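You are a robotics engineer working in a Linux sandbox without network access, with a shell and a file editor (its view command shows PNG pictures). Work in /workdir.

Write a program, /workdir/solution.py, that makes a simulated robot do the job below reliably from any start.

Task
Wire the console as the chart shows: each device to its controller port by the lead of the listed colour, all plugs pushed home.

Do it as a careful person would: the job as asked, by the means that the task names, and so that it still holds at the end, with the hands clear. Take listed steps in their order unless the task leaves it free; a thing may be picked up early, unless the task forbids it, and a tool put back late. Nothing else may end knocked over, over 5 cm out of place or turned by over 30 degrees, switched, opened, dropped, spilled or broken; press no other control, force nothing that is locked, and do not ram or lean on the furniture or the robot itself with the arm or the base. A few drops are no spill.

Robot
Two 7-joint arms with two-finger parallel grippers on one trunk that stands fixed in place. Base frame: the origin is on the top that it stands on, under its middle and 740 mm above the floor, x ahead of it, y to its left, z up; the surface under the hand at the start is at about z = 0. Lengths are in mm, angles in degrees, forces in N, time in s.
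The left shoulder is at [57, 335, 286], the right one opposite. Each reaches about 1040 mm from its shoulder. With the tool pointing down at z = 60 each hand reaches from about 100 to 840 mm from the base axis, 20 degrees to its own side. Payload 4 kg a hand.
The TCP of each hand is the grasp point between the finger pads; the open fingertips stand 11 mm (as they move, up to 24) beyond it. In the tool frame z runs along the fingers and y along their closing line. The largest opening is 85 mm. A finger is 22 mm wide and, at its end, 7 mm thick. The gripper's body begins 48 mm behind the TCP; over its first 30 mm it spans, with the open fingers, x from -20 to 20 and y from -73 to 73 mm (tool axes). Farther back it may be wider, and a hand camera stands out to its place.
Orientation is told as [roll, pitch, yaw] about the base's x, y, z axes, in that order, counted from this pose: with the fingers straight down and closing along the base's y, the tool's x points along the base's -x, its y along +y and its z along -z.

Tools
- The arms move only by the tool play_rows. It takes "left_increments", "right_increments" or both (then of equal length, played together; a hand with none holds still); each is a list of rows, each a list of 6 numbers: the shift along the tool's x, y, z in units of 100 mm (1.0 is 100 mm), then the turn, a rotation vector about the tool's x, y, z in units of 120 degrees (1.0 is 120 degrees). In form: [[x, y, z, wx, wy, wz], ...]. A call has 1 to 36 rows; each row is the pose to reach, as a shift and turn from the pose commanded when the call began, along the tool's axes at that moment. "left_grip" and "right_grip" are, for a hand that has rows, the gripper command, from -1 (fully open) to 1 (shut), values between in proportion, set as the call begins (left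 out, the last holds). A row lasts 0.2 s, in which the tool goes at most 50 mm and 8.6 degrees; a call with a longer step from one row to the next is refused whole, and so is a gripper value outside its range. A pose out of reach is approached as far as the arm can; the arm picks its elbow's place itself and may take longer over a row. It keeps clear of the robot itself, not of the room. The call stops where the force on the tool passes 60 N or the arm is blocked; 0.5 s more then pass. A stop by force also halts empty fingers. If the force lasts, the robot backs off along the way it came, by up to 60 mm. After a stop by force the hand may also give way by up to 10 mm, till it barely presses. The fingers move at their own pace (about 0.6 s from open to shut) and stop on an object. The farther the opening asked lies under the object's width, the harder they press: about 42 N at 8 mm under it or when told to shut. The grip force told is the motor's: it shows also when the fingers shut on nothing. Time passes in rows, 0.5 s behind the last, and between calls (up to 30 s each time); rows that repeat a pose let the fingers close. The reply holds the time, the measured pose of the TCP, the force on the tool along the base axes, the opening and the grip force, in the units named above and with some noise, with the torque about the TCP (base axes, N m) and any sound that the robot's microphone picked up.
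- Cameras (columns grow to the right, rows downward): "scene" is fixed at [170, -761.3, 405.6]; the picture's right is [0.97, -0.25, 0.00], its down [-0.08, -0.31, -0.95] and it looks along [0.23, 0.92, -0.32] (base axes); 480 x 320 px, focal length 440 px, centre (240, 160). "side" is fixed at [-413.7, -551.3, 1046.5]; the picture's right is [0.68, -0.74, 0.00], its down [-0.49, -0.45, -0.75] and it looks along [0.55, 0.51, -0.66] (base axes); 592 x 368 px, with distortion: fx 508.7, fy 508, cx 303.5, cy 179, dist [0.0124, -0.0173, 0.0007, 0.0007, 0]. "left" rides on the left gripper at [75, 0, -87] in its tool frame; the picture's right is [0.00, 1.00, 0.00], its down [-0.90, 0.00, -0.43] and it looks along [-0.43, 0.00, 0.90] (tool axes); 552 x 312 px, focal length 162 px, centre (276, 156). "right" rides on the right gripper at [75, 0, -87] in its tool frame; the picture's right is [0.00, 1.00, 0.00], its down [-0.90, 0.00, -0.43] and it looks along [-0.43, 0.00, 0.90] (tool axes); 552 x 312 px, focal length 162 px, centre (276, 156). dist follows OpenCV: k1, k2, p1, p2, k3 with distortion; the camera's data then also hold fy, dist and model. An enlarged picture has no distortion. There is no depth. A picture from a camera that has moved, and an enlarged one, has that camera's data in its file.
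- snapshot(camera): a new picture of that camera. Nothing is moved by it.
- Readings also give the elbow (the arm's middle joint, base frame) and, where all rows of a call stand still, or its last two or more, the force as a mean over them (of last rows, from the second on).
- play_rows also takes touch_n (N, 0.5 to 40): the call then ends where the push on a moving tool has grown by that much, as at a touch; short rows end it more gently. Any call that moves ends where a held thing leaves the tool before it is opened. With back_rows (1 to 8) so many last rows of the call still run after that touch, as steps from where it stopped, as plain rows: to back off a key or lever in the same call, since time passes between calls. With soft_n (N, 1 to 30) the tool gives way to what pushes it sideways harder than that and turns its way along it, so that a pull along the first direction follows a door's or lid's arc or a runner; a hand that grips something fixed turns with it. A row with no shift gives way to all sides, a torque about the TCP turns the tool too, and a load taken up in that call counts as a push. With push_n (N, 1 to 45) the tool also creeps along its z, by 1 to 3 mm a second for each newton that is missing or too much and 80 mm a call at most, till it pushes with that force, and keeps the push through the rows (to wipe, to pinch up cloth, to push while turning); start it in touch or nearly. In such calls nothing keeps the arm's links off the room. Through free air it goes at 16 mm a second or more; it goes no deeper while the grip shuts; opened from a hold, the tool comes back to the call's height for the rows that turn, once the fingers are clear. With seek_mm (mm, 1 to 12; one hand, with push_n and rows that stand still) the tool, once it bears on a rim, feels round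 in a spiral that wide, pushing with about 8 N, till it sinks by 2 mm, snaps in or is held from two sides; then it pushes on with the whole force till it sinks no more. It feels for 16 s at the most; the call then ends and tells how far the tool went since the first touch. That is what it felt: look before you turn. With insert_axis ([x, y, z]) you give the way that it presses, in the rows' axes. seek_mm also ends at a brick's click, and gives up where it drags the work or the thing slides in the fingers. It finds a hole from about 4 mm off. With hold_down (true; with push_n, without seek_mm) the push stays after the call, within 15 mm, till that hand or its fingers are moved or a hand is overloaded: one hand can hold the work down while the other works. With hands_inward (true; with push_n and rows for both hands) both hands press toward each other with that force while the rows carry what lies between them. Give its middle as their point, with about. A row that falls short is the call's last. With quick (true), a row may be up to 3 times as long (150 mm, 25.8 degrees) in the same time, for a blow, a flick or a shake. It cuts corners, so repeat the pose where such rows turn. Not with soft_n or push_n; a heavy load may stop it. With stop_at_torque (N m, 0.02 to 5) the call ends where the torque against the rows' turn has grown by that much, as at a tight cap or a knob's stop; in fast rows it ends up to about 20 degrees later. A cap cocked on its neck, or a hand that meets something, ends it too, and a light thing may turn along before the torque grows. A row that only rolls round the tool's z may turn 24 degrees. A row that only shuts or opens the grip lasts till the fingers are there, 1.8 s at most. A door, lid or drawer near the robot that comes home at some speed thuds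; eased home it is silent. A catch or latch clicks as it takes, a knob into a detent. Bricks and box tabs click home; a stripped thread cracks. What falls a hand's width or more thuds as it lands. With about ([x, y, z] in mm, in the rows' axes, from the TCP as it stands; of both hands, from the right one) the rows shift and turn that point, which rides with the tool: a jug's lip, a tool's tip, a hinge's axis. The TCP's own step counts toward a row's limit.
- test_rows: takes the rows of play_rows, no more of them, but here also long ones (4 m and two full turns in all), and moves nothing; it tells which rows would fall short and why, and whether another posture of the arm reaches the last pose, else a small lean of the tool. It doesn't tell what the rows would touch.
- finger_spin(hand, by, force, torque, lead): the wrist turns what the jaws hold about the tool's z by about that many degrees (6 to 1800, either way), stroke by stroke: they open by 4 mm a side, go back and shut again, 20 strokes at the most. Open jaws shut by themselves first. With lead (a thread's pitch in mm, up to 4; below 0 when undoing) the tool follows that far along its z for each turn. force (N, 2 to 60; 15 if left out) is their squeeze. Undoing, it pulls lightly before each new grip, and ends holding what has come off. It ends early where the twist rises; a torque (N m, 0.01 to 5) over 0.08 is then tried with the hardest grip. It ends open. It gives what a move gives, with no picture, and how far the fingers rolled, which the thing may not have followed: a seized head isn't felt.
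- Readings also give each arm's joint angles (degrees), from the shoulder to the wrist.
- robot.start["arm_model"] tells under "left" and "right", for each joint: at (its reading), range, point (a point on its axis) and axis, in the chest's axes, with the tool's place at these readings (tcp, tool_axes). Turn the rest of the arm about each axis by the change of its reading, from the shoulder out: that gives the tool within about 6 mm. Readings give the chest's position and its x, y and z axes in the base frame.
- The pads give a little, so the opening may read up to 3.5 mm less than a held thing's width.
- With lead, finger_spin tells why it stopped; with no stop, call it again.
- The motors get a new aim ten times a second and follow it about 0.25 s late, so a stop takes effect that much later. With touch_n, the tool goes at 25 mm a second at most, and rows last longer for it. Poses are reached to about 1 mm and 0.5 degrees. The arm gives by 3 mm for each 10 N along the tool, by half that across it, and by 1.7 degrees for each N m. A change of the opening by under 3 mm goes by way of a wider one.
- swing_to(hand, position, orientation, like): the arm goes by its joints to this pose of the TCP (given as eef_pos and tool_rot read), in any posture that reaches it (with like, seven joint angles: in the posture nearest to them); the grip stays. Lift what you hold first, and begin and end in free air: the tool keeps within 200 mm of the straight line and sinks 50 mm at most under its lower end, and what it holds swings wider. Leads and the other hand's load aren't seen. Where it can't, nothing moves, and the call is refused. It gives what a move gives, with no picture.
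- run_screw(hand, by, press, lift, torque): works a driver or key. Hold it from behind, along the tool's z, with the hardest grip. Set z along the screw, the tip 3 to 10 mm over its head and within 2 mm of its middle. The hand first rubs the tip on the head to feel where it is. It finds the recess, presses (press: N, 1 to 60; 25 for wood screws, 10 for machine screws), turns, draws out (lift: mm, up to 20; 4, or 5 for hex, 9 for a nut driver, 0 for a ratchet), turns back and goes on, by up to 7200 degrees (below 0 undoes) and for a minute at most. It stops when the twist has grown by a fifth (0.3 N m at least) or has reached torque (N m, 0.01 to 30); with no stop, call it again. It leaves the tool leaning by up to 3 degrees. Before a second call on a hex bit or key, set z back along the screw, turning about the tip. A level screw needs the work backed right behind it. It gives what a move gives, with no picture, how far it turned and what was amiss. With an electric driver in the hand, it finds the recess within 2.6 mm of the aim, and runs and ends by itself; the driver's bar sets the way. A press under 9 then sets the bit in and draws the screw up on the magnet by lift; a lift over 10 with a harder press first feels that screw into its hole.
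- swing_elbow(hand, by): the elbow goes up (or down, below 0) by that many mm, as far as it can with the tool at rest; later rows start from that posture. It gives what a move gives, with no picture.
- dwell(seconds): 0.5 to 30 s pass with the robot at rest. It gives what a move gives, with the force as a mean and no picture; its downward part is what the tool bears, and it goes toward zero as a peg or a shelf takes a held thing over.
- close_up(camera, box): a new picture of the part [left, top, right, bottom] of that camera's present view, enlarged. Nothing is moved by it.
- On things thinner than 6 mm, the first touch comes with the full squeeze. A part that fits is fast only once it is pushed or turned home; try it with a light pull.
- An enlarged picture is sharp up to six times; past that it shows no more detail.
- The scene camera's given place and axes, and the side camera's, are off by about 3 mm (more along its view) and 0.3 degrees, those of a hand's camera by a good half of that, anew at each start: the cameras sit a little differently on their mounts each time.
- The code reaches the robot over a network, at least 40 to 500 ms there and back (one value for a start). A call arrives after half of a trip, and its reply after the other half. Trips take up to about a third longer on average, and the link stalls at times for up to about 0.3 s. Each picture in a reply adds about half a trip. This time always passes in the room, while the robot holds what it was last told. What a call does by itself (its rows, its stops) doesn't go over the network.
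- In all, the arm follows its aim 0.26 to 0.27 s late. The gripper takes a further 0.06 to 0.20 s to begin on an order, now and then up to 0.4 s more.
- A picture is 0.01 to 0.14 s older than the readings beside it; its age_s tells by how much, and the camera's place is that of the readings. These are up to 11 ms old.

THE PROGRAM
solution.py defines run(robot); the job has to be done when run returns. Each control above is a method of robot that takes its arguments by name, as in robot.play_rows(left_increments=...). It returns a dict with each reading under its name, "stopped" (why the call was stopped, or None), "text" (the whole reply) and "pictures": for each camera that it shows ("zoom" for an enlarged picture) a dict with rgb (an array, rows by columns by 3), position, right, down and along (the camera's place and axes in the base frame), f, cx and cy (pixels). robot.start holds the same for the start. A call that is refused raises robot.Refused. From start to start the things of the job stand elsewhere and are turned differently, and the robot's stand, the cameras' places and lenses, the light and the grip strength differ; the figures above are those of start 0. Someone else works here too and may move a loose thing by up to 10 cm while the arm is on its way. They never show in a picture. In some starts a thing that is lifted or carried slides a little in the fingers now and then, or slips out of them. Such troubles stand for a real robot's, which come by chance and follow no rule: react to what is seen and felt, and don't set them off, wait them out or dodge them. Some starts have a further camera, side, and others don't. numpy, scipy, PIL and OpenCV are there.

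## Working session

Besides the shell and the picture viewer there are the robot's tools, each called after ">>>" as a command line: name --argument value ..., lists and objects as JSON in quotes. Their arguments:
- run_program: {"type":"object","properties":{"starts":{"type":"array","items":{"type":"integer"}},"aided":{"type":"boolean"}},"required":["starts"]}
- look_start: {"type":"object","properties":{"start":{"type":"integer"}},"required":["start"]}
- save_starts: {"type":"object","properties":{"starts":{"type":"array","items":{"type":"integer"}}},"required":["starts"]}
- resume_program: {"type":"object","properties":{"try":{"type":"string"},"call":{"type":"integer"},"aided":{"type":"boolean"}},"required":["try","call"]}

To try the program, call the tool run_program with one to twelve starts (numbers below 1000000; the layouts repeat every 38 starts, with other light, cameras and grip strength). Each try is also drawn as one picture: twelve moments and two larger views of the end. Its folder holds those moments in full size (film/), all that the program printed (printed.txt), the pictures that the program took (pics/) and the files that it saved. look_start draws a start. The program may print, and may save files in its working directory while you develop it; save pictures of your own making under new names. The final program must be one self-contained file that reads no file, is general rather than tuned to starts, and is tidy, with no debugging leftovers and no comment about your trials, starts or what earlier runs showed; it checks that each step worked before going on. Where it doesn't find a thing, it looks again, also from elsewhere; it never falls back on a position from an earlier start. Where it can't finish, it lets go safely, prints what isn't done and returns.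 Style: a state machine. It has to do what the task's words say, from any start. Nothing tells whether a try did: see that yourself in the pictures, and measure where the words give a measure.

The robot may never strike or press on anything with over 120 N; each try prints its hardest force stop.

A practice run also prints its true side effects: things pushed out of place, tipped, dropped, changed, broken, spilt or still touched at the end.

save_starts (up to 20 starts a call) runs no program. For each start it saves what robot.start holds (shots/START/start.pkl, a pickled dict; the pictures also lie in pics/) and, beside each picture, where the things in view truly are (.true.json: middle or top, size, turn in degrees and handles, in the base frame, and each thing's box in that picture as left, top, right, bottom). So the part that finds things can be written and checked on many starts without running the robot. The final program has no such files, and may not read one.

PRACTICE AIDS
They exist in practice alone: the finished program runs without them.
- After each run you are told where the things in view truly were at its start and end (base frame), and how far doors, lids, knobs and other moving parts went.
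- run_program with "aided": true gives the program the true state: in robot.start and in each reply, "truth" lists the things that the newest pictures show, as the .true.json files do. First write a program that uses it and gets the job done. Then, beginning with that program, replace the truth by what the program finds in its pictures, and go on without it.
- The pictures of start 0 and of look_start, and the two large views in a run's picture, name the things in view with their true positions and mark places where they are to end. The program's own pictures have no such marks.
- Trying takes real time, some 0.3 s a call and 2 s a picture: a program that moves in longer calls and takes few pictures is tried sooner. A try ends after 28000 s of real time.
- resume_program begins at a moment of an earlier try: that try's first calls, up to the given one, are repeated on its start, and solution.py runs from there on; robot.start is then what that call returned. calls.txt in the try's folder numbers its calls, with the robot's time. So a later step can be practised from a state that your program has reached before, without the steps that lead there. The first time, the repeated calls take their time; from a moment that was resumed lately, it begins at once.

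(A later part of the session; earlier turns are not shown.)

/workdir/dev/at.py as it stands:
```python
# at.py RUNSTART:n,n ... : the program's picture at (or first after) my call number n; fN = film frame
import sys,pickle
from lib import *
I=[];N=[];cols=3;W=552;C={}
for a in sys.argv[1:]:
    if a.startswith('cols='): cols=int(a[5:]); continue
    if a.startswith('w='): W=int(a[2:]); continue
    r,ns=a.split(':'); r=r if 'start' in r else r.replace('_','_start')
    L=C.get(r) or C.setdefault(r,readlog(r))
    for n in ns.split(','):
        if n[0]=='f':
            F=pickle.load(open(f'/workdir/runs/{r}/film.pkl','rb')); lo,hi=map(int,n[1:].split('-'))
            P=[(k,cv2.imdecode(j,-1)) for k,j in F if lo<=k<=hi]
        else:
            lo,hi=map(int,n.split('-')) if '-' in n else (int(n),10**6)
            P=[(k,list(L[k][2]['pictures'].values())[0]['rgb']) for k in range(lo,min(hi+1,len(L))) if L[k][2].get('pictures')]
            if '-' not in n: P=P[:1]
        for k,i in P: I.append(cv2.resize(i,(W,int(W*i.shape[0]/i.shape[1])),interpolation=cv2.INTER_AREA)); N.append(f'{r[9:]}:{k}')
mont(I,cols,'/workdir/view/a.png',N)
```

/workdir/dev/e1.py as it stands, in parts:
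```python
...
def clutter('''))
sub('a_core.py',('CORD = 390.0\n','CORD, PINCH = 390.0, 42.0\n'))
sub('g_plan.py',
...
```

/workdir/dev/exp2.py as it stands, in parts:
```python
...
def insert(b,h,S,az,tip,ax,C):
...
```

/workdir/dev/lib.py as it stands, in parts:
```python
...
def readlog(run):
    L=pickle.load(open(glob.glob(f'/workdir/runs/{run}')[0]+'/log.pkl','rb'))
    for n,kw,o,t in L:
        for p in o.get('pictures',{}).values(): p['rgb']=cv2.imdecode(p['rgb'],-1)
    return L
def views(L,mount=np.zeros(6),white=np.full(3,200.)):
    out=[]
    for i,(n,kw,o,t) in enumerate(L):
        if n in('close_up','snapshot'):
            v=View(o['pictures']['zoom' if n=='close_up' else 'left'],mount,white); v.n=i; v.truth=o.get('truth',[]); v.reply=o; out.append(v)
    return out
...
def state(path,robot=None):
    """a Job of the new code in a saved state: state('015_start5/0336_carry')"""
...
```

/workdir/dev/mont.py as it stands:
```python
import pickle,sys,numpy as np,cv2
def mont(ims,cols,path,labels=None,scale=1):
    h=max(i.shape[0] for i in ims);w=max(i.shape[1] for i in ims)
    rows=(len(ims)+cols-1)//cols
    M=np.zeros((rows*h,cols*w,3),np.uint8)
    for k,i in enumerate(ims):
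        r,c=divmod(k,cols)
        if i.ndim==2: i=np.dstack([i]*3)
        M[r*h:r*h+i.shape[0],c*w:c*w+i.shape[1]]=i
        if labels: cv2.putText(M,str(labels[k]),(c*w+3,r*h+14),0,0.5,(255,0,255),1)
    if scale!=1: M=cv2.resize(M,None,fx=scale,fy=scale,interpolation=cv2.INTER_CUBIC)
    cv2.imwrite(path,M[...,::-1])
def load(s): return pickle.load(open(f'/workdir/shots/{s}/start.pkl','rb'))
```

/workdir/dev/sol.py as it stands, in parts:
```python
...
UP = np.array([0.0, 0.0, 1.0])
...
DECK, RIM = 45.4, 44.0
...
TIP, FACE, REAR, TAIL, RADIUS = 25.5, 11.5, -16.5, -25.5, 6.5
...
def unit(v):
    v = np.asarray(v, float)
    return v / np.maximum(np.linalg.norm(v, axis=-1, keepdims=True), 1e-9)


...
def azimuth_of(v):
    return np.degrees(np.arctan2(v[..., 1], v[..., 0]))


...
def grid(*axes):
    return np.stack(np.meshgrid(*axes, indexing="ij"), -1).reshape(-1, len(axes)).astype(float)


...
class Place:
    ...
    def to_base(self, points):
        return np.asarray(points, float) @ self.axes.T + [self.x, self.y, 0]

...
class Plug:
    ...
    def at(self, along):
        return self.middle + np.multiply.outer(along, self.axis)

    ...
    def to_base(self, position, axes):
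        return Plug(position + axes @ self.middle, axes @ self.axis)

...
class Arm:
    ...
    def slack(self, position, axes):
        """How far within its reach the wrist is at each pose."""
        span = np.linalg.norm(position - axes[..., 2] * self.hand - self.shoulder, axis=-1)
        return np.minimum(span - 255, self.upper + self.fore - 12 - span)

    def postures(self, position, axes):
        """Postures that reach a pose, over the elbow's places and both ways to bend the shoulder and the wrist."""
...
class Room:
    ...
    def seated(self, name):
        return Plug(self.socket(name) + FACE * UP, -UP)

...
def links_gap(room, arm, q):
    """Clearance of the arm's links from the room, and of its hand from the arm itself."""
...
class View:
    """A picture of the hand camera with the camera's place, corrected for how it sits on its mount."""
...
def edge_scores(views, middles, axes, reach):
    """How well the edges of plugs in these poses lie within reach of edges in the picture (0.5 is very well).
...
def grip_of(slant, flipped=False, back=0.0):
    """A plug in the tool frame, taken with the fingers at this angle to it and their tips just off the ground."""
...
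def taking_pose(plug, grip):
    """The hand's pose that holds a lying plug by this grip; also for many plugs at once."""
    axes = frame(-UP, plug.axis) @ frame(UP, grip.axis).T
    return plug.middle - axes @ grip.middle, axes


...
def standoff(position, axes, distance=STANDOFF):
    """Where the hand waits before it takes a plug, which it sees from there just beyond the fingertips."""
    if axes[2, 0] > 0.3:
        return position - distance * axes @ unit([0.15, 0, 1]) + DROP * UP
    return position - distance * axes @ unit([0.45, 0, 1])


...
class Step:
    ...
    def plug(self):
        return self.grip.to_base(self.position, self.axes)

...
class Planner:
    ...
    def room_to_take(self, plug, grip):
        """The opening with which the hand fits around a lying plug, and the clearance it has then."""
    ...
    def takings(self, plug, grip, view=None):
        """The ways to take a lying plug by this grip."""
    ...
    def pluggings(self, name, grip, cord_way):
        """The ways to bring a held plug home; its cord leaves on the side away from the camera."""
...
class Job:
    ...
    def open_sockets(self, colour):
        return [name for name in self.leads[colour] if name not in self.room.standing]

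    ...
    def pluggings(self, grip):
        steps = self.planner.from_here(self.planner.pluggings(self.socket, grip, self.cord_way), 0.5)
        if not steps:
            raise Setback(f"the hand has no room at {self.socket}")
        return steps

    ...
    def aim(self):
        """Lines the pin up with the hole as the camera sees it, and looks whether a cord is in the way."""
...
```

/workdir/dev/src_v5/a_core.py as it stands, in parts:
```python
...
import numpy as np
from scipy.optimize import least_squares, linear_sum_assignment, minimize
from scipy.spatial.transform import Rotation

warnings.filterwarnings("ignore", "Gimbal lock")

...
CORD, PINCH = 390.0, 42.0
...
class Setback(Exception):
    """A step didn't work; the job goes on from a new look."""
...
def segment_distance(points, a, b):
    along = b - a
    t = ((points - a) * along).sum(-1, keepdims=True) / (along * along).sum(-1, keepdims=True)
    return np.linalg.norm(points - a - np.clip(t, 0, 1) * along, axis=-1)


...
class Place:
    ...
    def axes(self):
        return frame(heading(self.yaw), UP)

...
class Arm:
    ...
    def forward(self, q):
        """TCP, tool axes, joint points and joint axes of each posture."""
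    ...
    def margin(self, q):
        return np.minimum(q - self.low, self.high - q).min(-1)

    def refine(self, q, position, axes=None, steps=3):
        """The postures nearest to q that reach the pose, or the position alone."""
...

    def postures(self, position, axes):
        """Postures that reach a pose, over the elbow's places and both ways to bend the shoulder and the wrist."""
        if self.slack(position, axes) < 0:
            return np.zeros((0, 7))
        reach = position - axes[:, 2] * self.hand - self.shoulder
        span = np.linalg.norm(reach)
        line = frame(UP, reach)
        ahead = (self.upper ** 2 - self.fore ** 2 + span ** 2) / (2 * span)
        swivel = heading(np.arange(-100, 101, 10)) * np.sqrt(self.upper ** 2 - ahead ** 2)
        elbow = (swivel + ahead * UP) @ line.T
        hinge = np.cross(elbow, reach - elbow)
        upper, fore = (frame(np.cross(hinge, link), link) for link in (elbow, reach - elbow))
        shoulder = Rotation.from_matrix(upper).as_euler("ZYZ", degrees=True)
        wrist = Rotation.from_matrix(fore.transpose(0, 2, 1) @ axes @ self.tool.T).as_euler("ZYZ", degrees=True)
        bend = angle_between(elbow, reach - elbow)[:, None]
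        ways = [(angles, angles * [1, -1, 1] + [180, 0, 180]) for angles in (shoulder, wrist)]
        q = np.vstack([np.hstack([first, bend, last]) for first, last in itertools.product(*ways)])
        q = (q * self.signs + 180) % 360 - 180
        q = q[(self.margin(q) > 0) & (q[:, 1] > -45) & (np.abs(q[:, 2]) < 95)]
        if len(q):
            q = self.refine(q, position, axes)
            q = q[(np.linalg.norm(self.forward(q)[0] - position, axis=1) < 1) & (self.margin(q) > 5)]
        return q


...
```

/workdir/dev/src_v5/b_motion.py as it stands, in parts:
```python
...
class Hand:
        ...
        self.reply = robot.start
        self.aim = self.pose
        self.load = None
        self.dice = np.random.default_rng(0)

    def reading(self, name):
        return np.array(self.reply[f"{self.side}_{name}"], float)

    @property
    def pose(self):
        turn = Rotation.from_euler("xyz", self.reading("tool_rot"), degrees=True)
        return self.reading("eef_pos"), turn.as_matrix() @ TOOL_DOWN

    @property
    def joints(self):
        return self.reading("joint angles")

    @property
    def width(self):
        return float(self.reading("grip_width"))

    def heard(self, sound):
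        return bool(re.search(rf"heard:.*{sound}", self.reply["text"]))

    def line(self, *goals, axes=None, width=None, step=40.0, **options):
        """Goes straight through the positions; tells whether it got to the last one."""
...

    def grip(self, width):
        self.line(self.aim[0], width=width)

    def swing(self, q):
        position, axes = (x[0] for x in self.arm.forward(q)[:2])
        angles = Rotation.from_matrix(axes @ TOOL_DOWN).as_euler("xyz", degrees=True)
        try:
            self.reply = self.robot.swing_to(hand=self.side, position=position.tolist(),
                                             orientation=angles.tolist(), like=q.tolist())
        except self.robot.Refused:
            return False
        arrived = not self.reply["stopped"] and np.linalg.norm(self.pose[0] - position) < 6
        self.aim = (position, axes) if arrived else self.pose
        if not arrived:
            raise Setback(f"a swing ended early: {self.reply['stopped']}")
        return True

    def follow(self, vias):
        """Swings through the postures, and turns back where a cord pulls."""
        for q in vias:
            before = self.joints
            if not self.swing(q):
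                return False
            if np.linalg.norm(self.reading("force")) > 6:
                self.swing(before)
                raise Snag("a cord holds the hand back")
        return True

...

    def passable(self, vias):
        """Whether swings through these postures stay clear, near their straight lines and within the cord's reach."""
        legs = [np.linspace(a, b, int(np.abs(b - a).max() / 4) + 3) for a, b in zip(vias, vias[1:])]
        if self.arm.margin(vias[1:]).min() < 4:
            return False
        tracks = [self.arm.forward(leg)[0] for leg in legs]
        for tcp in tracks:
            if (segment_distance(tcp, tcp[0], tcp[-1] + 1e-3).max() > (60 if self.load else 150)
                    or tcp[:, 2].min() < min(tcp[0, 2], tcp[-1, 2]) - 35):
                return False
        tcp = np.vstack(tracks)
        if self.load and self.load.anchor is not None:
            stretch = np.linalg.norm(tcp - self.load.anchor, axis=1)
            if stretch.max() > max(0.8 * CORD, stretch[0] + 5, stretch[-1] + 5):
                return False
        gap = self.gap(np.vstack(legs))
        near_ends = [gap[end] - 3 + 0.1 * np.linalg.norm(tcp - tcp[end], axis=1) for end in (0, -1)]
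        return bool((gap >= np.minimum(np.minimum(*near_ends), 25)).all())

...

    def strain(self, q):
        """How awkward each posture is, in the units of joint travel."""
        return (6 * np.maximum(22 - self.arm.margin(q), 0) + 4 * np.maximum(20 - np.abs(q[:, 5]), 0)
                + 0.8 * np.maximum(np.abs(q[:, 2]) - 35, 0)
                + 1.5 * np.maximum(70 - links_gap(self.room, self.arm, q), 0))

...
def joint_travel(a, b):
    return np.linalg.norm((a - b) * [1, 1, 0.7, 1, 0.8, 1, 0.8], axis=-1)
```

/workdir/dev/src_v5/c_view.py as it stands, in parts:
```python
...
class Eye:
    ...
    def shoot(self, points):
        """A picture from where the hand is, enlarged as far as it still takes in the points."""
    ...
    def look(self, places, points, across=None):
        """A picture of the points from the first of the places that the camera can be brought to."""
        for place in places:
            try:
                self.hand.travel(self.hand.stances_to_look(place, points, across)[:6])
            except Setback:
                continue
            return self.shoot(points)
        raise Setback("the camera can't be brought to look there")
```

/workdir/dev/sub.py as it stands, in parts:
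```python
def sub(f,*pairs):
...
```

>>> run_program --starts '[5,6,4]'

```text
start 5: the program ran to its end; ended at 223 s after 111 calls; force stops 0; side effects: white lead a is still touched; picture: runs/016_start5/film.png
truly, at the start (base frame, mm): green lead middle [456.0, 452.0, 2.0]; green plug middle [432.0, 335.0, 7.0], turned -139.0 degrees; green plug middle [466.0, 333.0, 7.0], turned -8.0 degrees; yellow lead middle [263.0, 433.0, 2.0]; yellow plug middle [219.0, 322.0, 7.0], turned -21.0 degrees; yellow plug middle [254.0, 315.0, 7.0], turned -47.0 degrees; blue lead middle [538.0, 457.0, 2.0]; blue plug middle [562.0, 340.0, 7.0], turned -156.0 degrees; blue plug middle [595.0, 352.0, 7.0], turned 13.0 degrees; white lead middle [386.0, 425.0, 2.0]; white plug middle [365.0, 308.0, 7.0], turned -137.0 degrees; white plug middle [399.0, 307.0, 7.0], turned -6.0 degrees; red lead middle [344.0, 495.0, 2.0]; red plug middle [312.0, 380.0, 7.0], turned -164.0 degrees; red plug middle [346.0, 375.0, 7.0], turned -10.0 degrees; wiring console middle [343.0, 57.0, 32.0], turned -85.0 degrees
truly, at the end (base frame, mm): green lead middle [456.0, 452.0, 2.0]; green plug middle [432.0, 335.0, 7.0], turned -139.0 degrees; green plug middle [466.0, 333.0, 7.0], turned -8.0 degrees; yellow lead middle [263.0, 433.0, 2.0]; yellow plug middle [219.0, 322.0, 7.0], turned -21.0 degrees; yellow plug middle [254.0, 315.0, 7.0], turned -47.0 degrees; blue lead middle [538.0, 457.0, 2.0]; blue plug middle [562.0, 340.0, 7.0], turned -156.0 degrees; blue plug middle [595.0, 352.0, 7.0], turned 13.0 degrees; white lead middle [367.0, -119.0, 31.0]; white plug middle [388.0, -3.0, 58.0], turned -76.0 degrees; white plug middle [209.0, -194.0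, 7.0], turned 109.0 degrees; red lead middle [344.0, 495.0, 2.0]; red plug middle [312.0, 380.0, 7.0], turned -164.0 degrees; red plug middle [346.0, 375.0, 7.0], turned -10.0 degrees; wiring console middle [343.0, 57.0, 32.0], turned -85.0 degrees
truly, parts that move: door lever turns from 0 (shut) to 40 (open) degrees: -0 at the start, -0 to -0 on the way, -0 at the end
                                                                                                                                                                                                                                                                                                                                                                                                                                                                                                                                                                                                                                                                                                                                                                                                                                                                                                                                                                                                                                                                                                                                                                                                                                                                                                                                                                                                                                                                                                                                                                                                                                                                                                                                                                                                                                                                                                                                                                                                                                                                                                     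                                                                                                                                                                                                                                                                                                                                                                                                                                                                                    real 378 s

start 6: the program ran to its end; ended at 242 s after 112 calls; force stops 0; side effects: console is still touched; white lead a is still touched; picture: runs/016_start6/film.png
truly, at the start (base frame, mm): green lead middle [449.0, 473.0, 2.0]; green plug middle [437.0, 354.0, 7.0], turned -133.0 degrees; green plug middle [472.0, 356.0, 7.0], turned -2.0 degrees; yellow lead middle [172.0, 493.0, 2.0]; yellow plug middle [178.0, 374.0, 7.0], turned 3.0 degrees; yellow plug middle [213.0, 381.0, 7.0], turned -23.0 degrees; blue lead middle [530.0, 507.0, 2.0]; blue plug middle [528.0, 387.0, 7.0], turned -169.0 degrees; blue plug middle [562.0, 392.0, 7.0], turned 0.0 degrees; white lead middle [385.0, 507.0, 2.0]; white plug middle [369.0, 389.0, 7.0], turned -136.0 degrees; white plug middle [403.0, 390.0, 7.0], turned -4.0 degrees; red lead middle [281.0, 484.0, 2.0]; red plug middle [295.0, 365.0, 7.0], turned -141.0 degrees; red plug middle [329.0, 375.0, 7.0], turned 12.0 degrees; wiring console middle [353.0, 117.0, 32.0], turned -81.0 degrees
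truly, at the end (base frame, mm): green lead middle [449.0, 473.0, 2.0]; green plug middle [437.0, 354.0, 7.0], turned -133.0 degrees; green plug middle [472.0, 356.0, 7.0], turned -2.0 degrees; yellow lead middle [172.0, 493.0, 2.0]; yellow plug middle [178.0, 374.0, 7.0], turned 3.0 degrees; yellow plug middle [213.0, 381.0, 7.0], turned -23.0 degrees; blue lead middle [530.0, 507.0, 2.0]; blue plug middle [528.0, 387.0, 7.0], turned -169.0 degrees; blue plug middle [562.0, 392.0, 7.0], turned 0.0 degrees; white lead middle [285.0, -93.0, 37.0]; white plug middle [327.0, 15.0, 58.0], turned -149.0 degrees; white plug middle [171.0, -230.0, 7.0], turned 140.0 degrees; red lead middle [281.0, 484.0, 2.0]; red plug middle [295.0, 365.0, 7.0], turned -141.0 degrees; red plug middle [329.0, 375.0, 7.0], turned 12.0 degrees; wiring console middle [353.0, 117.0, 32.0], turned -81.0 degrees
                                                                                                                                                                                                                                                                                                                                                                                                                                                                                                                                                                                                                                                                                                                                                                                                                                                                                                                                                                                                                                                                                                                                                                                                                                                                                                                                                                                                                                                                                                                                                            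                                                                                                                                                                                                                                                                                                                                                                                                                                                                                                                                                                                                                                                                                                                                                                                                                                                                                                                                                                                                                             real 410 s

start 4: the program ran to its end; ended at 266 s after 110 calls; force stops 0; side effects: white lead a is still touched; picture: runs/016_start4/film.png
truly, at the start (base frame, mm): green lead middle [466.0, 544.0, 2.0]; green plug middle [441.0, 428.0, 7.0], turned -129.0 degrees; green plug middle [476.0, 425.0, 7.0], turned -8.0 degrees; yellow lead middle [286.0, 543.0, 3.0]; yellow plug middle [222.0, 442.0, 6.0], turned -25.0 degrees; yellow plug middle [253.0, 428.0, 6.0], turned -19.0 degrees; blue lead middle [534.0, 562.0, 2.0]; blue plug middle [558.0, 445.0, 7.0], turned -156.0 degrees; blue plug middle [590.0, 457.0, 7.0], turned 10.0 degrees; white lead middle [375.0, 531.0, 2.0]; white plug middle [367.0, 412.0, 7.0], turned -140.0 degrees; white plug middle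 [401.0, 414.0, 7.0], turned -1.0 degrees; red lead middle [317.0, 557.0, 4.0]; red plug middle [303.0, 438.0, 6.0], turned 177.0 degrees; red plug middle [332.0, 441.0, 6.0], turned 177.0 degrees; wiring console middle [377.0, 157.0, 32.0], turned -90.0 degrees
truly, at the end (base frame, mm): green lead middle [466.0, 544.0, 2.0]; green plug middle [441.0, 428.0, 7.0], turned -129.0 degrees; green plug middle [476.0, 425.0, 7.0], turned -8.0 degrees; yellow lead middle [286.0, 543.0, 3.0]; yellow plug middle [222.0, 442.0, 6.0], turned -25.0 degrees; yellow plug middle [253.0, 428.0, 6.0], turned -19.0 degrees; blue lead middle [534.0, 562.0, 2.0]; blue plug middle [558.0, 445.0, 7.0], turned -156.0 degrees; blue plug middle [590.0, 457.0, 7.0], turned 10.0 degrees; white lead middle [329.0, -53.0, 36.0]; white plug middle [337.0, 60.0, 58.0], turned -124.0 degrees; white plug middle [253.0, -216.0, 7.0], turned 155.0 degrees; red lead middle [317.0, 557.0, 4.0]; red plug middle [303.0, 438.0, 6.0], turned 177.0 degrees; red plug middle [332.0, 441.0, 6.0], turned 177.0 degrees; wiring console middle [377.0, 157.0, 32.0], turned -90.0 degrees
                                                                                                                                                                                                                                                                                                                                                                                                                                                                                                                                                                                                                                                                                                                                                                                                                                                                                                                                                                                                                                                                                                                                                                                                                                                                                  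                                                                                                                                                                                                                                                                                                                                                                                                                                                                                                                                                                                                                                                                                                                                                                                                                                                                                                                                                                                                                                                                                                                                                                                                                                                                                                       real 412 s
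```

```bash
cd /workdir/dev; for s in 5 6 4; do echo == $s; grep -E "^X|gauge|ring" ../runs/016_start$s/printed.txt | sed 's/np.float64//g; s/stopped in row//; s/(left hand)//' | cut -c1-260; done; cat /tmp/snap.log
```

```text
== 5
   rings 7
   gauge 0.38 [ 1.7 -0.9  1.6] -1
   ring [0.  0.8]
X touch -3 [0.5, -3.0, 0.5, 0.2] [ 0.9 -0.2]
X touch -2 [0.9, -2.2, -0.1, 0.1] [ 0.4 -0.4]
X touch -1 [4.7, -1.1, -0.3, 0.2] [-0.4 -0.2]
X touch 0 [1.7, -0.1, -0.2, 0.2] [0.5 0.2]
X touch 1 [1.6, 0.3, -0.1, 0.2] [-0.3 -1.1]
X touch 2 [0.2, 3.6, 0.2, 0.3] [-0.1  0.2]
X touch 3 [0.2, 2.9, 0.4, 0.5] [0.7 0.1]
X seek 3 3 [2.7, 0.4, -0.5, 0.7] -> [8.3, -1.5, 0.9, 0.4] 9.0 [0.47, -0.6, 2.64]  2 : it sank and bears again, or is held from two sides; the commanded pose is now the measured one
X gauge 0.41 [-0.   0.1 -0.2] 0
X seek -3 3 [0.6, -3.2, -0.5, 0.5] -> [7.7, -1.3, -0.2, 0.2] 6.4 [0.04, 0.91, 2.56]  2 : it sank and bears again, or is held from two sides; the commanded pose is now the measured one
X gauge 0.4 [-0.1 -0.3 -0.5] -1
X seek 3 5 [0.6, 0.9, 0.4, 0.1] -> [9.0, 0.2, 0.4, 1.3] 3.4 [-0.4, -0.78, 3.46]  2 : it sank and bears again, or is held from two sides; the commanded pose is now the measured one
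X gauge 0.42 [-0.6 -0.5 -0. ] -2
X seek 0 4 [10.5, -2.6, 0.1, 1.0] [-0.17, 0.35, 3.51] None
X push 7 [10.5, -2.6, 0.2, 1.1] [2.24, 2.67, 6.89] False None
X push 10 [10.5, -2.5, 0.1, 1.1] [1.9, 2.87, 9.73] False None
X push 13 [10.7, -2.9, -0.0, 1.2] [2.02, 2.97, 12.35] False None
X push 16 [11.3, -3.7, 0.3, 1.2] [1.97, 3.31, 15.71] False None
X push 20 [13.4, -4.2, 0.0, 1.3] [1.7, 3.3, 18.93] False None
X push 26 [19.9, -3.2, 0.0, 1.4] [0.8, 4.27, 23.47] True None
== 6
   rings 5
   gauge 0.4 [ 3.6 -0.2  1.2] 5
   ring [-0.1 -0.6]
X touch -3 [6.7, -2.5, -0.1, 0.1] [0.7 0.7]
X touch -2 [5.1, -2.5, 0.2, 0.1] [ 0.3 -0.2]
X touch -1 [5.7, -1.6, -0.2, 0.3] [0.2 0.4]
X touch 0 [2.0, -0.3, 0.2, 0.3] [-1.8  0.6]
X touch 1 [1.3, 1.4, -0.4, 0.5] [0.1 0.1]
X touch 2 [1.5, 3.1, 0.1, 0.4] [-0.2 -0.1]
X touch 3 [1.5, 2.1, 0.5, 0.3] [-0.4 -0.7]
X seek 3 3 [1.4, 0.9, -0.6, 0.3] -> [6.0, -2.5, -1.5, 0.8] 7.6 [-0.04, 0.47, 2.41]  2 : it sank and bears again, or is held from two sides; the commanded pose is now the measured one
X gauge 0.33 [-0.3  0.4 -0.1] 1
X seek -3 3 [1.9, -5.5, 0.1, 0.1] -> [9.2, -2.0, -0.7, 1.0] 8.2 [0.06, 0.21, 2.56]  2 : it sank and bears again, or is held from two sides; the commanded pose is now the measured one
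X gauge 0.43 [-0.5  0.2 -1.3] 1
X seek 3 5 [2.0, 0.2, -0.2, 0.1] -> [10.5, -2.1, -1.2, 1.1] 5.9 [-0.14, -0.13, 4.23]  2 : it sank and bears again, or is held from two sides; the commanded pose is now the measured one
X gauge 0.43 [-0.3 -0.1 -0.4] 2
X seek 0 4 [11.9, -4.6, -0.5, 1.3] [0.33, 0.54, 3.55] None
X push 7 [11.9, -4.6, -0.5, 1.4] [1.71, 0.48, 6.95] False None
X push 10 [12.0, -4.5, -0.4, 1.4] [1.38, 0.79, 9.53] False None
X push 13 [12.3, -4.7, 0.1, 1.5] [1.14, 1.31, 12.5] False None
X push 16 [13.2, -4.2, 0.6, 1.5] [1.03, 1.97, 15.54] False None
X push 20 [19.8, -3.5, 0.5, 1.3] [2.46, 2.47, 17.11] True None
X push 26 [19.7, -3.5, 0.5, 1.4] [1.92, 3.94, 25.8] False None
== 4
   rings 5
   gauge 0.39 [0.  1.4 1. ] -1
   ring [-0.3  0.8]
X touch -3 [1.4, -2.1, -0.2, 0.0] [0.4 0.8]
X touch -2 [0.6, -3.0, -0.2, 0.0] [ 1.4 -0.4]
X touch -1 [4.1, -1.2, 0.2, 0.1] [-0.8 -0.2]
X touch 0 [1.3, -0.2, 0.8, 0.3] [ 0.5 -0.9]
X touch 1 [0.1, 1.1, -0.5, 0.2] [-0.2  0.7]
X touch 2 [0.4, 2.1, -0.1, 0.2] [0.1 1.8]
X touch 3 [0.3, 3.4, 0.3, 0.2] [-0.3  1. ]
X seek 3 3 [0.9, 0.5, -0.8, 0.5] -> [7.4, 1.0, -0.4, 0.8] 8.6 [0.35, -0.6, 2.03]  2 : it sank and bears again, or is held from two sides; the commanded pose is now the measured one
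X gauge 0.39 [-2.1 -0.4  0.4] -5
X seek -3 3 [0.4, -4.4, 0.6, 0.1] -> [7.1, -2.7, 1.7, 2.0] 14.0 [-0.12, 0.61, 2.72]  2 : it sank and bears again, or is held from two sides; the commanded pose is now the measured one
X gauge 0.41 [ 1.2 -0.2 -1.5] 2
X seek 3 5 [0.4, 2.3, -0.5, 0.1] -> [8.5, -1.6, -0.2, 1.8] 7.6 [0.02, 0.42, 4.45]  2 : it sank and bears again, or is held from two sides; the commanded pose is now the measured one
X gauge 0.4 [ 1.1  0.3 -1.9] 2
X seek 0 4 [8.2, -1.8, 0.8, 0.6] [-0.31, -1.35, 3.12]  2 : it sank and bears again, or is held from two sides; the commanded pose is now the measured one
X push 7 [9.0, -1.8, 0.9, 0.8] [-0.59, 0.67, 6.56] False None
X push 10 [9.7, -1.7, 0.8, 0.9] [-0.73, 1.29, 9.28] False None
X push 13 [14.3, -1.7, 0.7, 0.9] [-0.6, 1.99, 10.97] True None
X push 16 [14.3, -1.7, 0.7, 1.0] [-0.62, 3.79, 15.66] False None
X push 20 [14.4, -1.5, 0.7, 1.2] [-0.59, 4.61, 19.9] False None
X push 26 [14.5, -1.3, 0.7, 1.3] [-1.24, 5.35, 25.74] False None
015_start5 914 915
```

```bash
cd /workdir/dev; python at.py 016_5:100-112 016_6:101-112 016_4:99-112 cols=6 w=370
```

```text
(no output)
```

View /workdir/view/a.png

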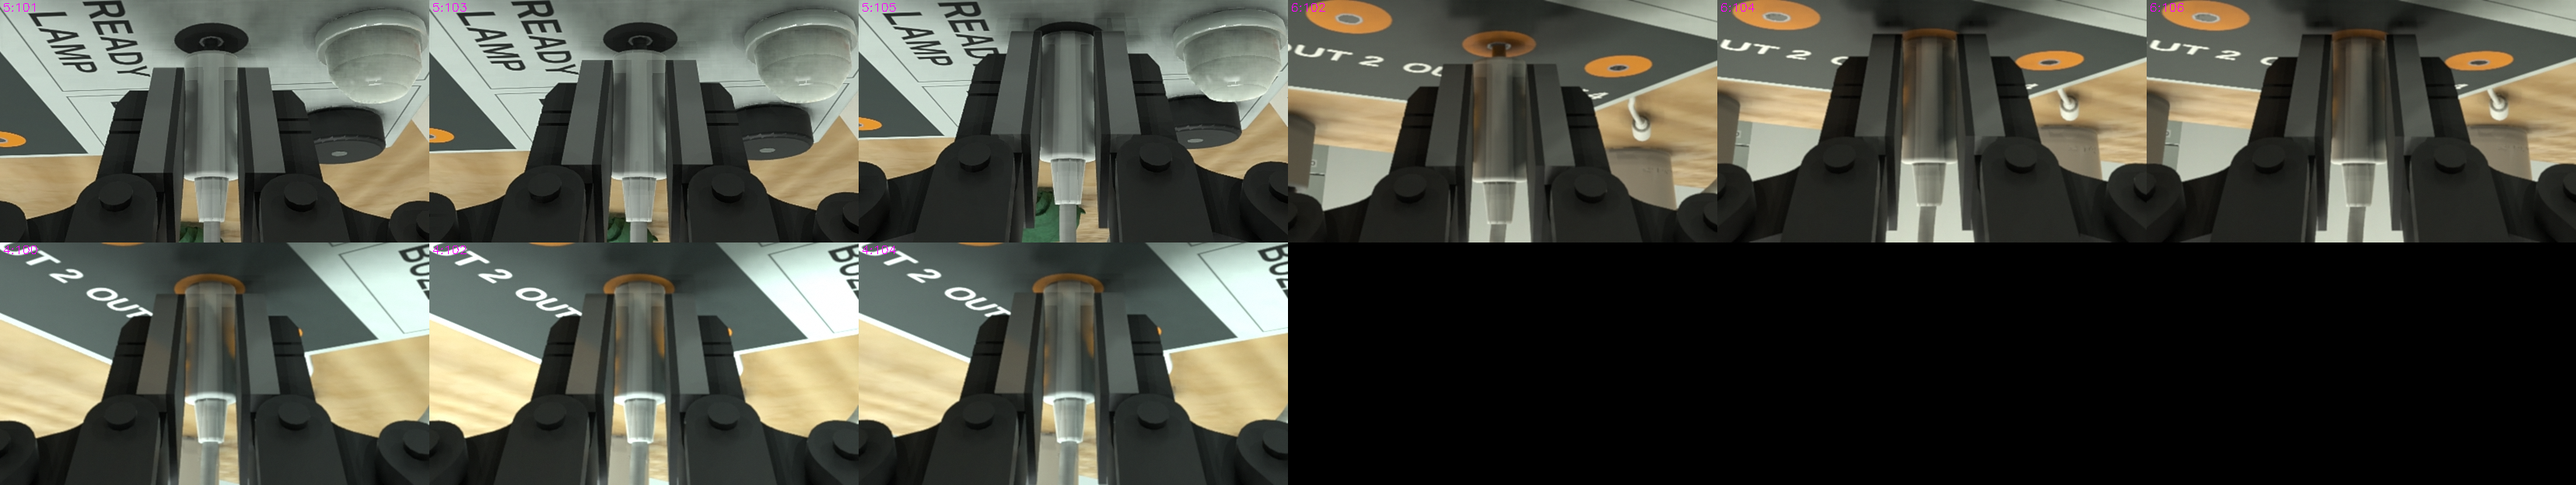

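```bash
cd /workdir/dev; cat > t_seat.py <<'E'
from lib import *
from pushes import pushes
import re
def height(view,plug):
    shifts=grid((-1,0,1),(-1,0,1),np.arange(-2,9,0.25))
    sight=unit((plug.middle-view.position)*[1,1,0]); sh=shifts[:,:1]*sight*0.7+shifts[:,1:2]*np.cross(UP,sight)*0.6+shifts[:,2:]*UP
    sc=edge_scores([view],plug.middle+sh,np.tile(plug.axis,(len(sh),1)),0.35).reshape(9,-1).max(0)
    z=np.arange(-2,9,0.25); k=sc.argmax(); return z[k],round(sc[k],2),round(sc[np.abs(z)<1.1].max(),2)
for r,ns in (('016_start5',(101,103,105,107,109,111)),('016_start6',(102,104,106,108,110,112)),('016_start4',(100,102,104,106,108,110))):
    L=readlog(r); j=state(r.replace('016','015')+'/*_push') if glob.glob(f"/tmp/st/{r.replace('016','015')}/*_push*") else None
    if j is None: continue
    j=state(sorted(glob.glob(f"/tmp/st/{r.replace('016','015')}/*_push*"))[0])
    print(r,j.socket,[height(View(L[n][2]['pictures']['zoom'],j.eye.mount,j.eye.white),j.room.seated(j.socket)) for n in range(95,len(L)) if L[n][0]=='close_up'])
for r in sorted(glob.glob('/tmp/st/015*')):
    r=r.split('/')[-1]; L=None
    for f in sorted(glob.glob(f'/tmp/st/{r}/*_draw_back*')):
        L=L or readlog(r); j=state(f); n=int(f.split('/')[-1][:4])
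        if L[n+1][0]!='close_up': continue
        print(r,n,j.socket,round(DECK-j.hand.load.plug.to_base(*j.hand.pose).at(TIP)[2],1),height(View(L[n+1][2]['pictures']['zoom'],j.eye.mount,j.eye.white),j.room.seated(j.socket)))
E
python t_seat.py 2>&1 | sed 's/np.float64//g'; cat /tmp/snap.log; ls /tmp/st/; ls /tmp/st/015_start8 | tail -3
```

```text
016_start5 READY LAMP [((5.0), (0.37), (0.23)), ((5.0), (0.38), (0.23)), ((5.5), (0.36), (0.23)), ((5.5), (0.4), (0.25)), ((5.0), (0.39), (0.22)), ((1.0), (0.37), (0.37))]
016_start6 OUT 3 [((5.75), (0.28), (0.19)), ((5.75), (0.26), (0.19)), ((5.25), (0.3), (0.23)), ((4.75), (0.32), (0.25)), ((0.25), (0.28), (0.28)), ((-0.25), (0.27), (0.27))]
015_start5 77 OUT 3 6.1 ((7.0), (0.33), (0.23))
015_start5 194 BUZZER 4.1 ((4.25), (0.18), (0.1))
015_start5 549 CUBE SENSOR 14.6 ((6.0), (0.2), (0.1))
015_start5 568 CUBE SENSOR 11.6 ((3.25), (0.37), (0.3))
015_start5 587 CUBE SENSOR 11.7 ((8.25), (0.3), (0.27))
015_start5 632 CUBE SENSOR -0.7 ((8.5), (0.33), (0.2))
015_start5 744 START BUTTON 16.8 ((0.25), (0.29), (0.29))
015_start5 762 START BUTTON 8.0 ((8.75), (0.29), (0.19))
015_start5 781 START BUTTON 9.3 ((7.5), (0.3), (0.23))
015_start6 145 OUT 1 5.6 ((1.0), (0.33), (0.33))
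015_start6 164 OUT 1 4.6 ((-0.75), (0.25), (0.25))
015_start5 914 915
015_start5
015_start6
015_start8
0351_find_plug.pkl
0351_withdraw.pkl
0353_approach.pkl
```

```bash
cd /workdir/dev; pkill -f "snap.py 015_start8"; cat > t_why.py <<'E'
from lib import *
import sys,sol
sol.PLUGGING_SLANTS=(35,30,42,50,56,62)
for a in sys.argv[1:]:
    r,n=a.split(':'); r=r.replace('_','_start')
    fs=[f for f in sorted(glob.glob(f'/tmp/st/{r}/*_take*')) if int(f.split('/')[-1][:4])<=int(n)]
    j=state(fs[-1]); room,hand,pl=j.room,j.hand,j.planner
    for p in j.plugs:
        print(a,np.round(p.middle),round(azimuth_of(p.axis)))
        for slant in (30,35,42,50,56,62):
            g=grip_of(slant); pos,ax=taking_pose(p,g); w,gap=pl.room_to_take(p,g)
            out=[]
            for P in (pos,standoff(pos,ax),standoff(pos,ax,38),pos+75*UP):
                q=hand.arm.postures(P,ax); out.append((round(float(hand.arm.slack(P,ax))),len(q),round(links_gap(room,hand.arm,q).max()) if len(q) else None))
            print('   ',slant,round(gap,1),out,len(pl.takings(p,g)),len(pl.pluggings(j.open_sockets(j.colour)[0],g,j.far_way)))
E
time python t_why.py 015_5:464 015_5:477 015_5:490 015_5:220 015_6:187; ls /tmp/st
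```

```text
015_5:464 [309. 386.   6.] 66
    30 9.2 [(13, 10, 15), (39, 30, 33), (22, 20, 25), (-7, 0, None)] 0 283
    35 9.8 [(-3, 0, None), (22, 20, 44), (6, 0, None), (-17, 0, None)] 0 189
    42 10.6 [(-23, 0, None), (1, 0, None), (-13, 0, None), (-28, 0, None)] 0 137
    50 11.3 [(-39, 0, None), (-16, 0, None), (-30, 0, None), (-34, 0, None)] 0 86
    56 11.8 [(-47, 0, None), (-24, 0, None), (-37, 0, None), (-35, 0, None)] 0 0
    62 12.3 [(-49, 0, None), (-26, 0, None), (-38, 0, None), (-31, 0, None)] 0 0
015_5:477 [285. 491.   6.] 86
    30 9.2 [(10, 5, 40), (31, 31, 48), (16, 14, 53), (-11, 0, None)] 0 283
    35 9.8 [(-5, 0, None), (15, 12, 71), (1, 0, None), (-19, 0, None)] 0 189
    42 10.6 [(-22, 0, None), (-3, 0, None), (-16, 0, None), (-27, 0, None)] 0 137
    50 11.3 [(-36, 0, None), (-17, 0, None), (-29, 0, None), (-30, 0, None)] 0 86
    56 11.8 [(-40, 0, None), (-22, 0, None), (-33, 0, None), (-28, 0, None)] 0 0
    62 12.3 [(-39, 0, None), (-21, 0, None), (-31, 0, None), (-22, 0, None)] 0 0
015_5:490 [364. 477.   6.] 73
    30 9.2 [(22, 21, 38), (30, 29, 45), (21, 17, 49), (2, 0, None)] 0 283
    35 9.8 [(11, 5, 52), (17, 14, 67), (10, 5, 71), (-3, 0, None)] 0 189
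    42 10.6 [(0, 0, None), (5, 0, None), (-1, 0, None), (-5, 0, None)] 0 137
    50 11.3 [(-5, 0, None), (0, 0, None), (-5, 0, None), (0, 0, None)] 0 86
    56 11.8 [(-3, 0, None), (3, 0, None), (-2, 0, None), (7, 3, 71)] 0 0
    62 12.3 [(4, 0, None), (11, 12, 73), (6, 0, None), (19, 16, 79)] 0 0
015_5:220 [ 227. -111.    6.] 179
    30 -2.0 [(78, 24, -3), (35, 18, -30), (57, 22, -10), (86, 21, 42)] 0 434
    35 -1.0 [(92, 25, 8), (51, 21, -1), (71, 23, 18), (98, 24, 63)] 0 380
    42 -1.0 [(112, 28, 22), (73, 26, 43), (92, 26, 41), (114, 25, 79)] 0 299
    50 -4.0 [(136, 29, 36), (99, 28, 76), (117, 28, 60), (134, 28, 95)] 0 146
    56 -1.4 [(154, 29, 41), (119, 30, 91), (136, 29, 75), (150, 30, 102)] 0 20
    62 -1.0 [(172, 30, 46), (140, 31, 107), (155, 30, 87), (165, 29, 109)] 0 9
015_6:187 [ 411. -247.    6.] 7
    30 9.2 [(97, 35, -22), (99, 31, -62), (100, 31, -49), (106, 31, -21)] 0 414
    35 9.8 [(101, 34, -9), (103, 30, -55), (104, 32, -37), (107, 32, -8)] 0 364
    42 10.6 [(104, 35, 14), (106, 33, -36), (107, 35, -14), (106, 35, 17)] 0 319
    50 11.3 [(103, 37, 45), (105, 35, 5), (106, 35, 20), (102, 35, -15)] 0 198
    56 11.8 [(101, 36, 34), (102, 36, -23), (102, 36, -7), (96, 36, -34)] 0 40
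    62 12.3 [(96, 36, 22), (96, 36, -48), (96, 36, -26), (89, 36, -43)] 0 8
015_start0
015_start5
015_start6
015_start8
real	0m41.587s
user	0m26.755s
sys	0m0.236s
```

```bash
cd /workdir/dev; cat sub.py; python - <<'E'
from sub import sub
sub('a_core.py',
('from scipy.optimize import least_squares, linear_sum_assignment, minimize\n',
 'from scipy.optimize import least_squares, linear_sum_assignment, minimize\nfrom scipy.sparse import csgraph, csr_matrix\nfrom scipy.spatial.distance import cdist\n'),
('''    def postures(self, position, axes):
''','''    def lifted(self, position, axes, height):
        """The position this much higher, and farther out if the wrist would come too near the shoulder."""
        reach = position + height * UP - axes[:, 2] * self.hand - self.shoulder
        return position + height * UP + unit(reach * [1, 1, 0]) * max(283 - np.linalg.norm(reach), 0)

    def postures(self, position, axes):
'''))
sub('b_motion.py',
('''    def grip(self, width):
        self.line(self.aim[0], width=width)
''','''    def grip(self, width):
        self.line(self.aim[0], width=width)

    def lift(self, height, step=25.0):
        self.line(self.arm.lifted(*self.aim, height), step=step)

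    def thrust(self, force, **options):
        """Pushes the held plug along its axis."""
        self.line(*[self.aim[0]] * 6, push_n=force, insert_axis=self.load.plug.axis.tolist(), **options)
'''),
('''    def heard(self, sound):''','''    @property
    def is_held_back(self):
        return np.linalg.norm(self.reading("force")) > 6

    def heard(self, sound):'''),
('''        if not arrived:
            raise Setback(f"a swing''','''        if not arrived and not self.is_held_back:
            raise Setback(f"a swing'''),
('''            if np.linalg.norm(self.reading("force")) > 6:
''','''            if self.is_held_back:
'''),
(('    def passable(self, vias):','    def strain(self, q):'),'''    def winds_cord(self, tcp, tool):
        """Whether the hand turns its held plug's pin past the way that the cord is tied, which wraps it round a finger."""
        ahead, aside, _ = np.einsum("nij,ni->jn", tool, self.load.anchor - tcp)
        return bool(((ahead[1:] * np.sign(self.load.plug.axis[0]) > 0.35 * CORD) & (aside[1:] * aside[:-1] < 0)).any())

    def passable(self, vias, may_wind=False):
        """Whether swings through these postures stay clear, near their straight lines and within the cord's reach."""
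        legs = [np.linspace(a, b, int(np.abs(b - a).max() / 4) + 3) for a, b in zip(vias, vias[1:])]
        if self.arm.margin(vias[1:]).min() < 4:
            return False
        tcp, tool = self.arm.forward(np.vstack(legs))[:2]
        for track in np.split(tcp, np.cumsum([len(leg) for leg in legs[:-1]], dtype=int)):
            if (segment_distance(track, track[0], track[-1] + 1e-3).max() > (60 if self.load else 150)
                    or track[:, 2].min() < min(track[0, 2], track[-1, 2]) - 35):
                return False
        if self.load and self.load.anchor is not None:
            stretch = np.linalg.norm(tcp - self.load.anchor, axis=1)
            if stretch.max() > max(0.8 * CORD, stretch[0] + 5, stretch[-1] + 5) or not may_wind and self.winds_cord(tcp, tool):
                return False
        gap = self.gap(np.vstack(legs))
        near_ends = [gap[end] - 3 + 0.1 * np.linalg.norm(tcp - tcp[end], axis=1) for end in (0, -1)]
        return bool((gap >= np.minimum(np.minimum(*near_ends), 25)).all())

    def route(self, goal):
        """The postures of a plain arch to the goal, the goal among them, or None."""
        ends = self.arm.forward([self.joints, goal])[0]
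        for count, rise in ((1, 0), (2, 0), (2, 50), (3, 30), (3, 90), (4, 60), (4, 160)):
            vias = np.linspace(self.joints, goal, count + 1)
            if count > 1:
                vias[1:-1] = self.arm.refine(vias[1:-1], np.linspace(*ends, count + 1)[1:-1] + rise * UP, steps=6)
            if self.passable(vias):
                return vias[1:]
        return None

    def waypoints(self, goals, spread, count=900):
        """Free postures, scattered by chance about the ways to the goals."""
        ends, share = goals[self.dice.integers(len(goals), size=count)], self.dice.uniform(-0.1, 1.1, (count, 1)).clip(0, 1)
        chance = spread * self.dice.normal(size=(count, 11))
        start = self.pose[0]
        track = start + share * (self.arm.forward(ends)[0] - start) + 35 * chance[:, 7:10] + 80 * np.abs(chance[:, 10:]) * UP
        q = self.arm.refine(self.joints + share * (ends - self.joints) + 25 * chance[:, :7], track, steps=6)
        tcp = self.arm.forward(q)[0]
        keep = (self.gap(q) > 18) & (np.linalg.norm(tcp - track, axis=1) < 40)
        if self.load and self.load.anchor is not None:
            keep &= np.linalg.norm(tcp - self.load.anchor, axis=1) < 0.8 * CORD
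        return q[keep]

    def detour(self, goals, spread, may_wind):
        """Goes to one of the goals over a net of waypoints, and returns its index, or None if the net has no way."""
        nodes = np.vstack([goals, self.joints, self.waypoints(goals, spread)])
        lengths = joint_travel(nodes[:, None], nodes) + 25
        net, here, clear = csr_matrix(lengths * (cdist(nodes, nodes, "chebyshev") < 65)), len(goals), set()
        for _ in range(400):
            totals, previous = csgraph.dijkstra(net, indices=here, return_predecessors=True, limit=5000)
            path = [np.argmin(totals[:len(goals)] + 15 * np.arange(len(goals)))]
            if np.isinf(totals[path[0]]):
                break
            while path[0] != here:
                path.insert(0, previous[path[0]])
            legs = list(zip(path, path[1:]))
            clear |= {leg for leg in legs if leg not in clear and self.passable(nodes[list(leg)], may_wind)}
            while clear.issuperset(legs):
                if not legs:
                    return here
                if self.follow([nodes[legs[0][1]]]):
                    here = legs.pop(0)[1]
                else:
                    clear.remove(legs[0])
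            for leg in set(legs) - clear:
                net[leg] = np.inf
        return None

    def travel(self, goals):
        """Goes to one of the postures, the earlier in the list the better, and returns its index."""
        for index, goal in enumerate(goals):
            vias = self.route(goal)
            if vias is not None and self.follow(vias):
                return index
        for spread in (0.6, 1.0, 1.6) if len(goals) else ():
            print("   detour", spread)  # dev
            index = self.detour(np.array(goals), spread, may_wind=spread > 1)
            if index is not None:
                return index
        raise Setback("there is no free way for the arm")

'''),
('''    return np.linalg.norm((a - b) * [1, 1, 0.7, 1, 0.8, 1, 0.8], axis=-1)''',
'''    """How long the way between postures is; one on which the wrist bends over to its other side counts as longer."""
    return np.linalg.norm((a - b) * [1, 1, 0.7, 1, 0.8, 1, 0.8], axis=-1) + 40 * (a[..., 5] * b[..., 5] < 0)'''))
sub('c_view.py',
('''            except Setback:
                continue
            return self.shoot(points)''','''            except Setback:
                continue
            return self.shoot(points)'''))
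E
ls /tmp/st /tmp/st/015_start8 | tail -30; cat /tmp/snap.log
```

```text
def sub(f,*pairs):
    s=open('/workdir/dev/src/'+f).read()
    for a,b in pairs:
        if isinstance(a,tuple):
            i=s.index(a[0]); j=s.index(a[1],i) if a[1] else len(s); s=s[:i]+b+s[j:]
        else:
            assert s.count(a)==1,(f,a,s.count(a)); s=s.replace(a,b)
    open('/workdir/dev/src/'+f,'w').write(s)
0335_approach.pkl
0335_find_plug.pkl
0335_withdraw.pkl
0337_approach.pkl
0337_find_plug.pkl
0337_withdraw.pkl
0339_approach.pkl
0339_find_plug.pkl
0339_withdraw.pkl
0341_approach.pkl
0341_find_plug.pkl
0341_withdraw.pkl
0343_approach.pkl
0343_find_plug.pkl
0343_withdraw.pkl
0345_approach.pkl
0345_find_plug.pkl
0345_withdraw.pkl
0347_approach.pkl
0347_find_plug.pkl
0347_withdraw.pkl
0349_approach.pkl
0349_find_plug.pkl
0349_withdraw.pkl
0351_approach.pkl
0351_find_plug.pkl
0351_withdraw.pkl
0353_approach.pkl
0353_report.pkl
0353_withdraw.pkl
015_start5 914 915
015_start8 353 354
015_start6 568 569
```

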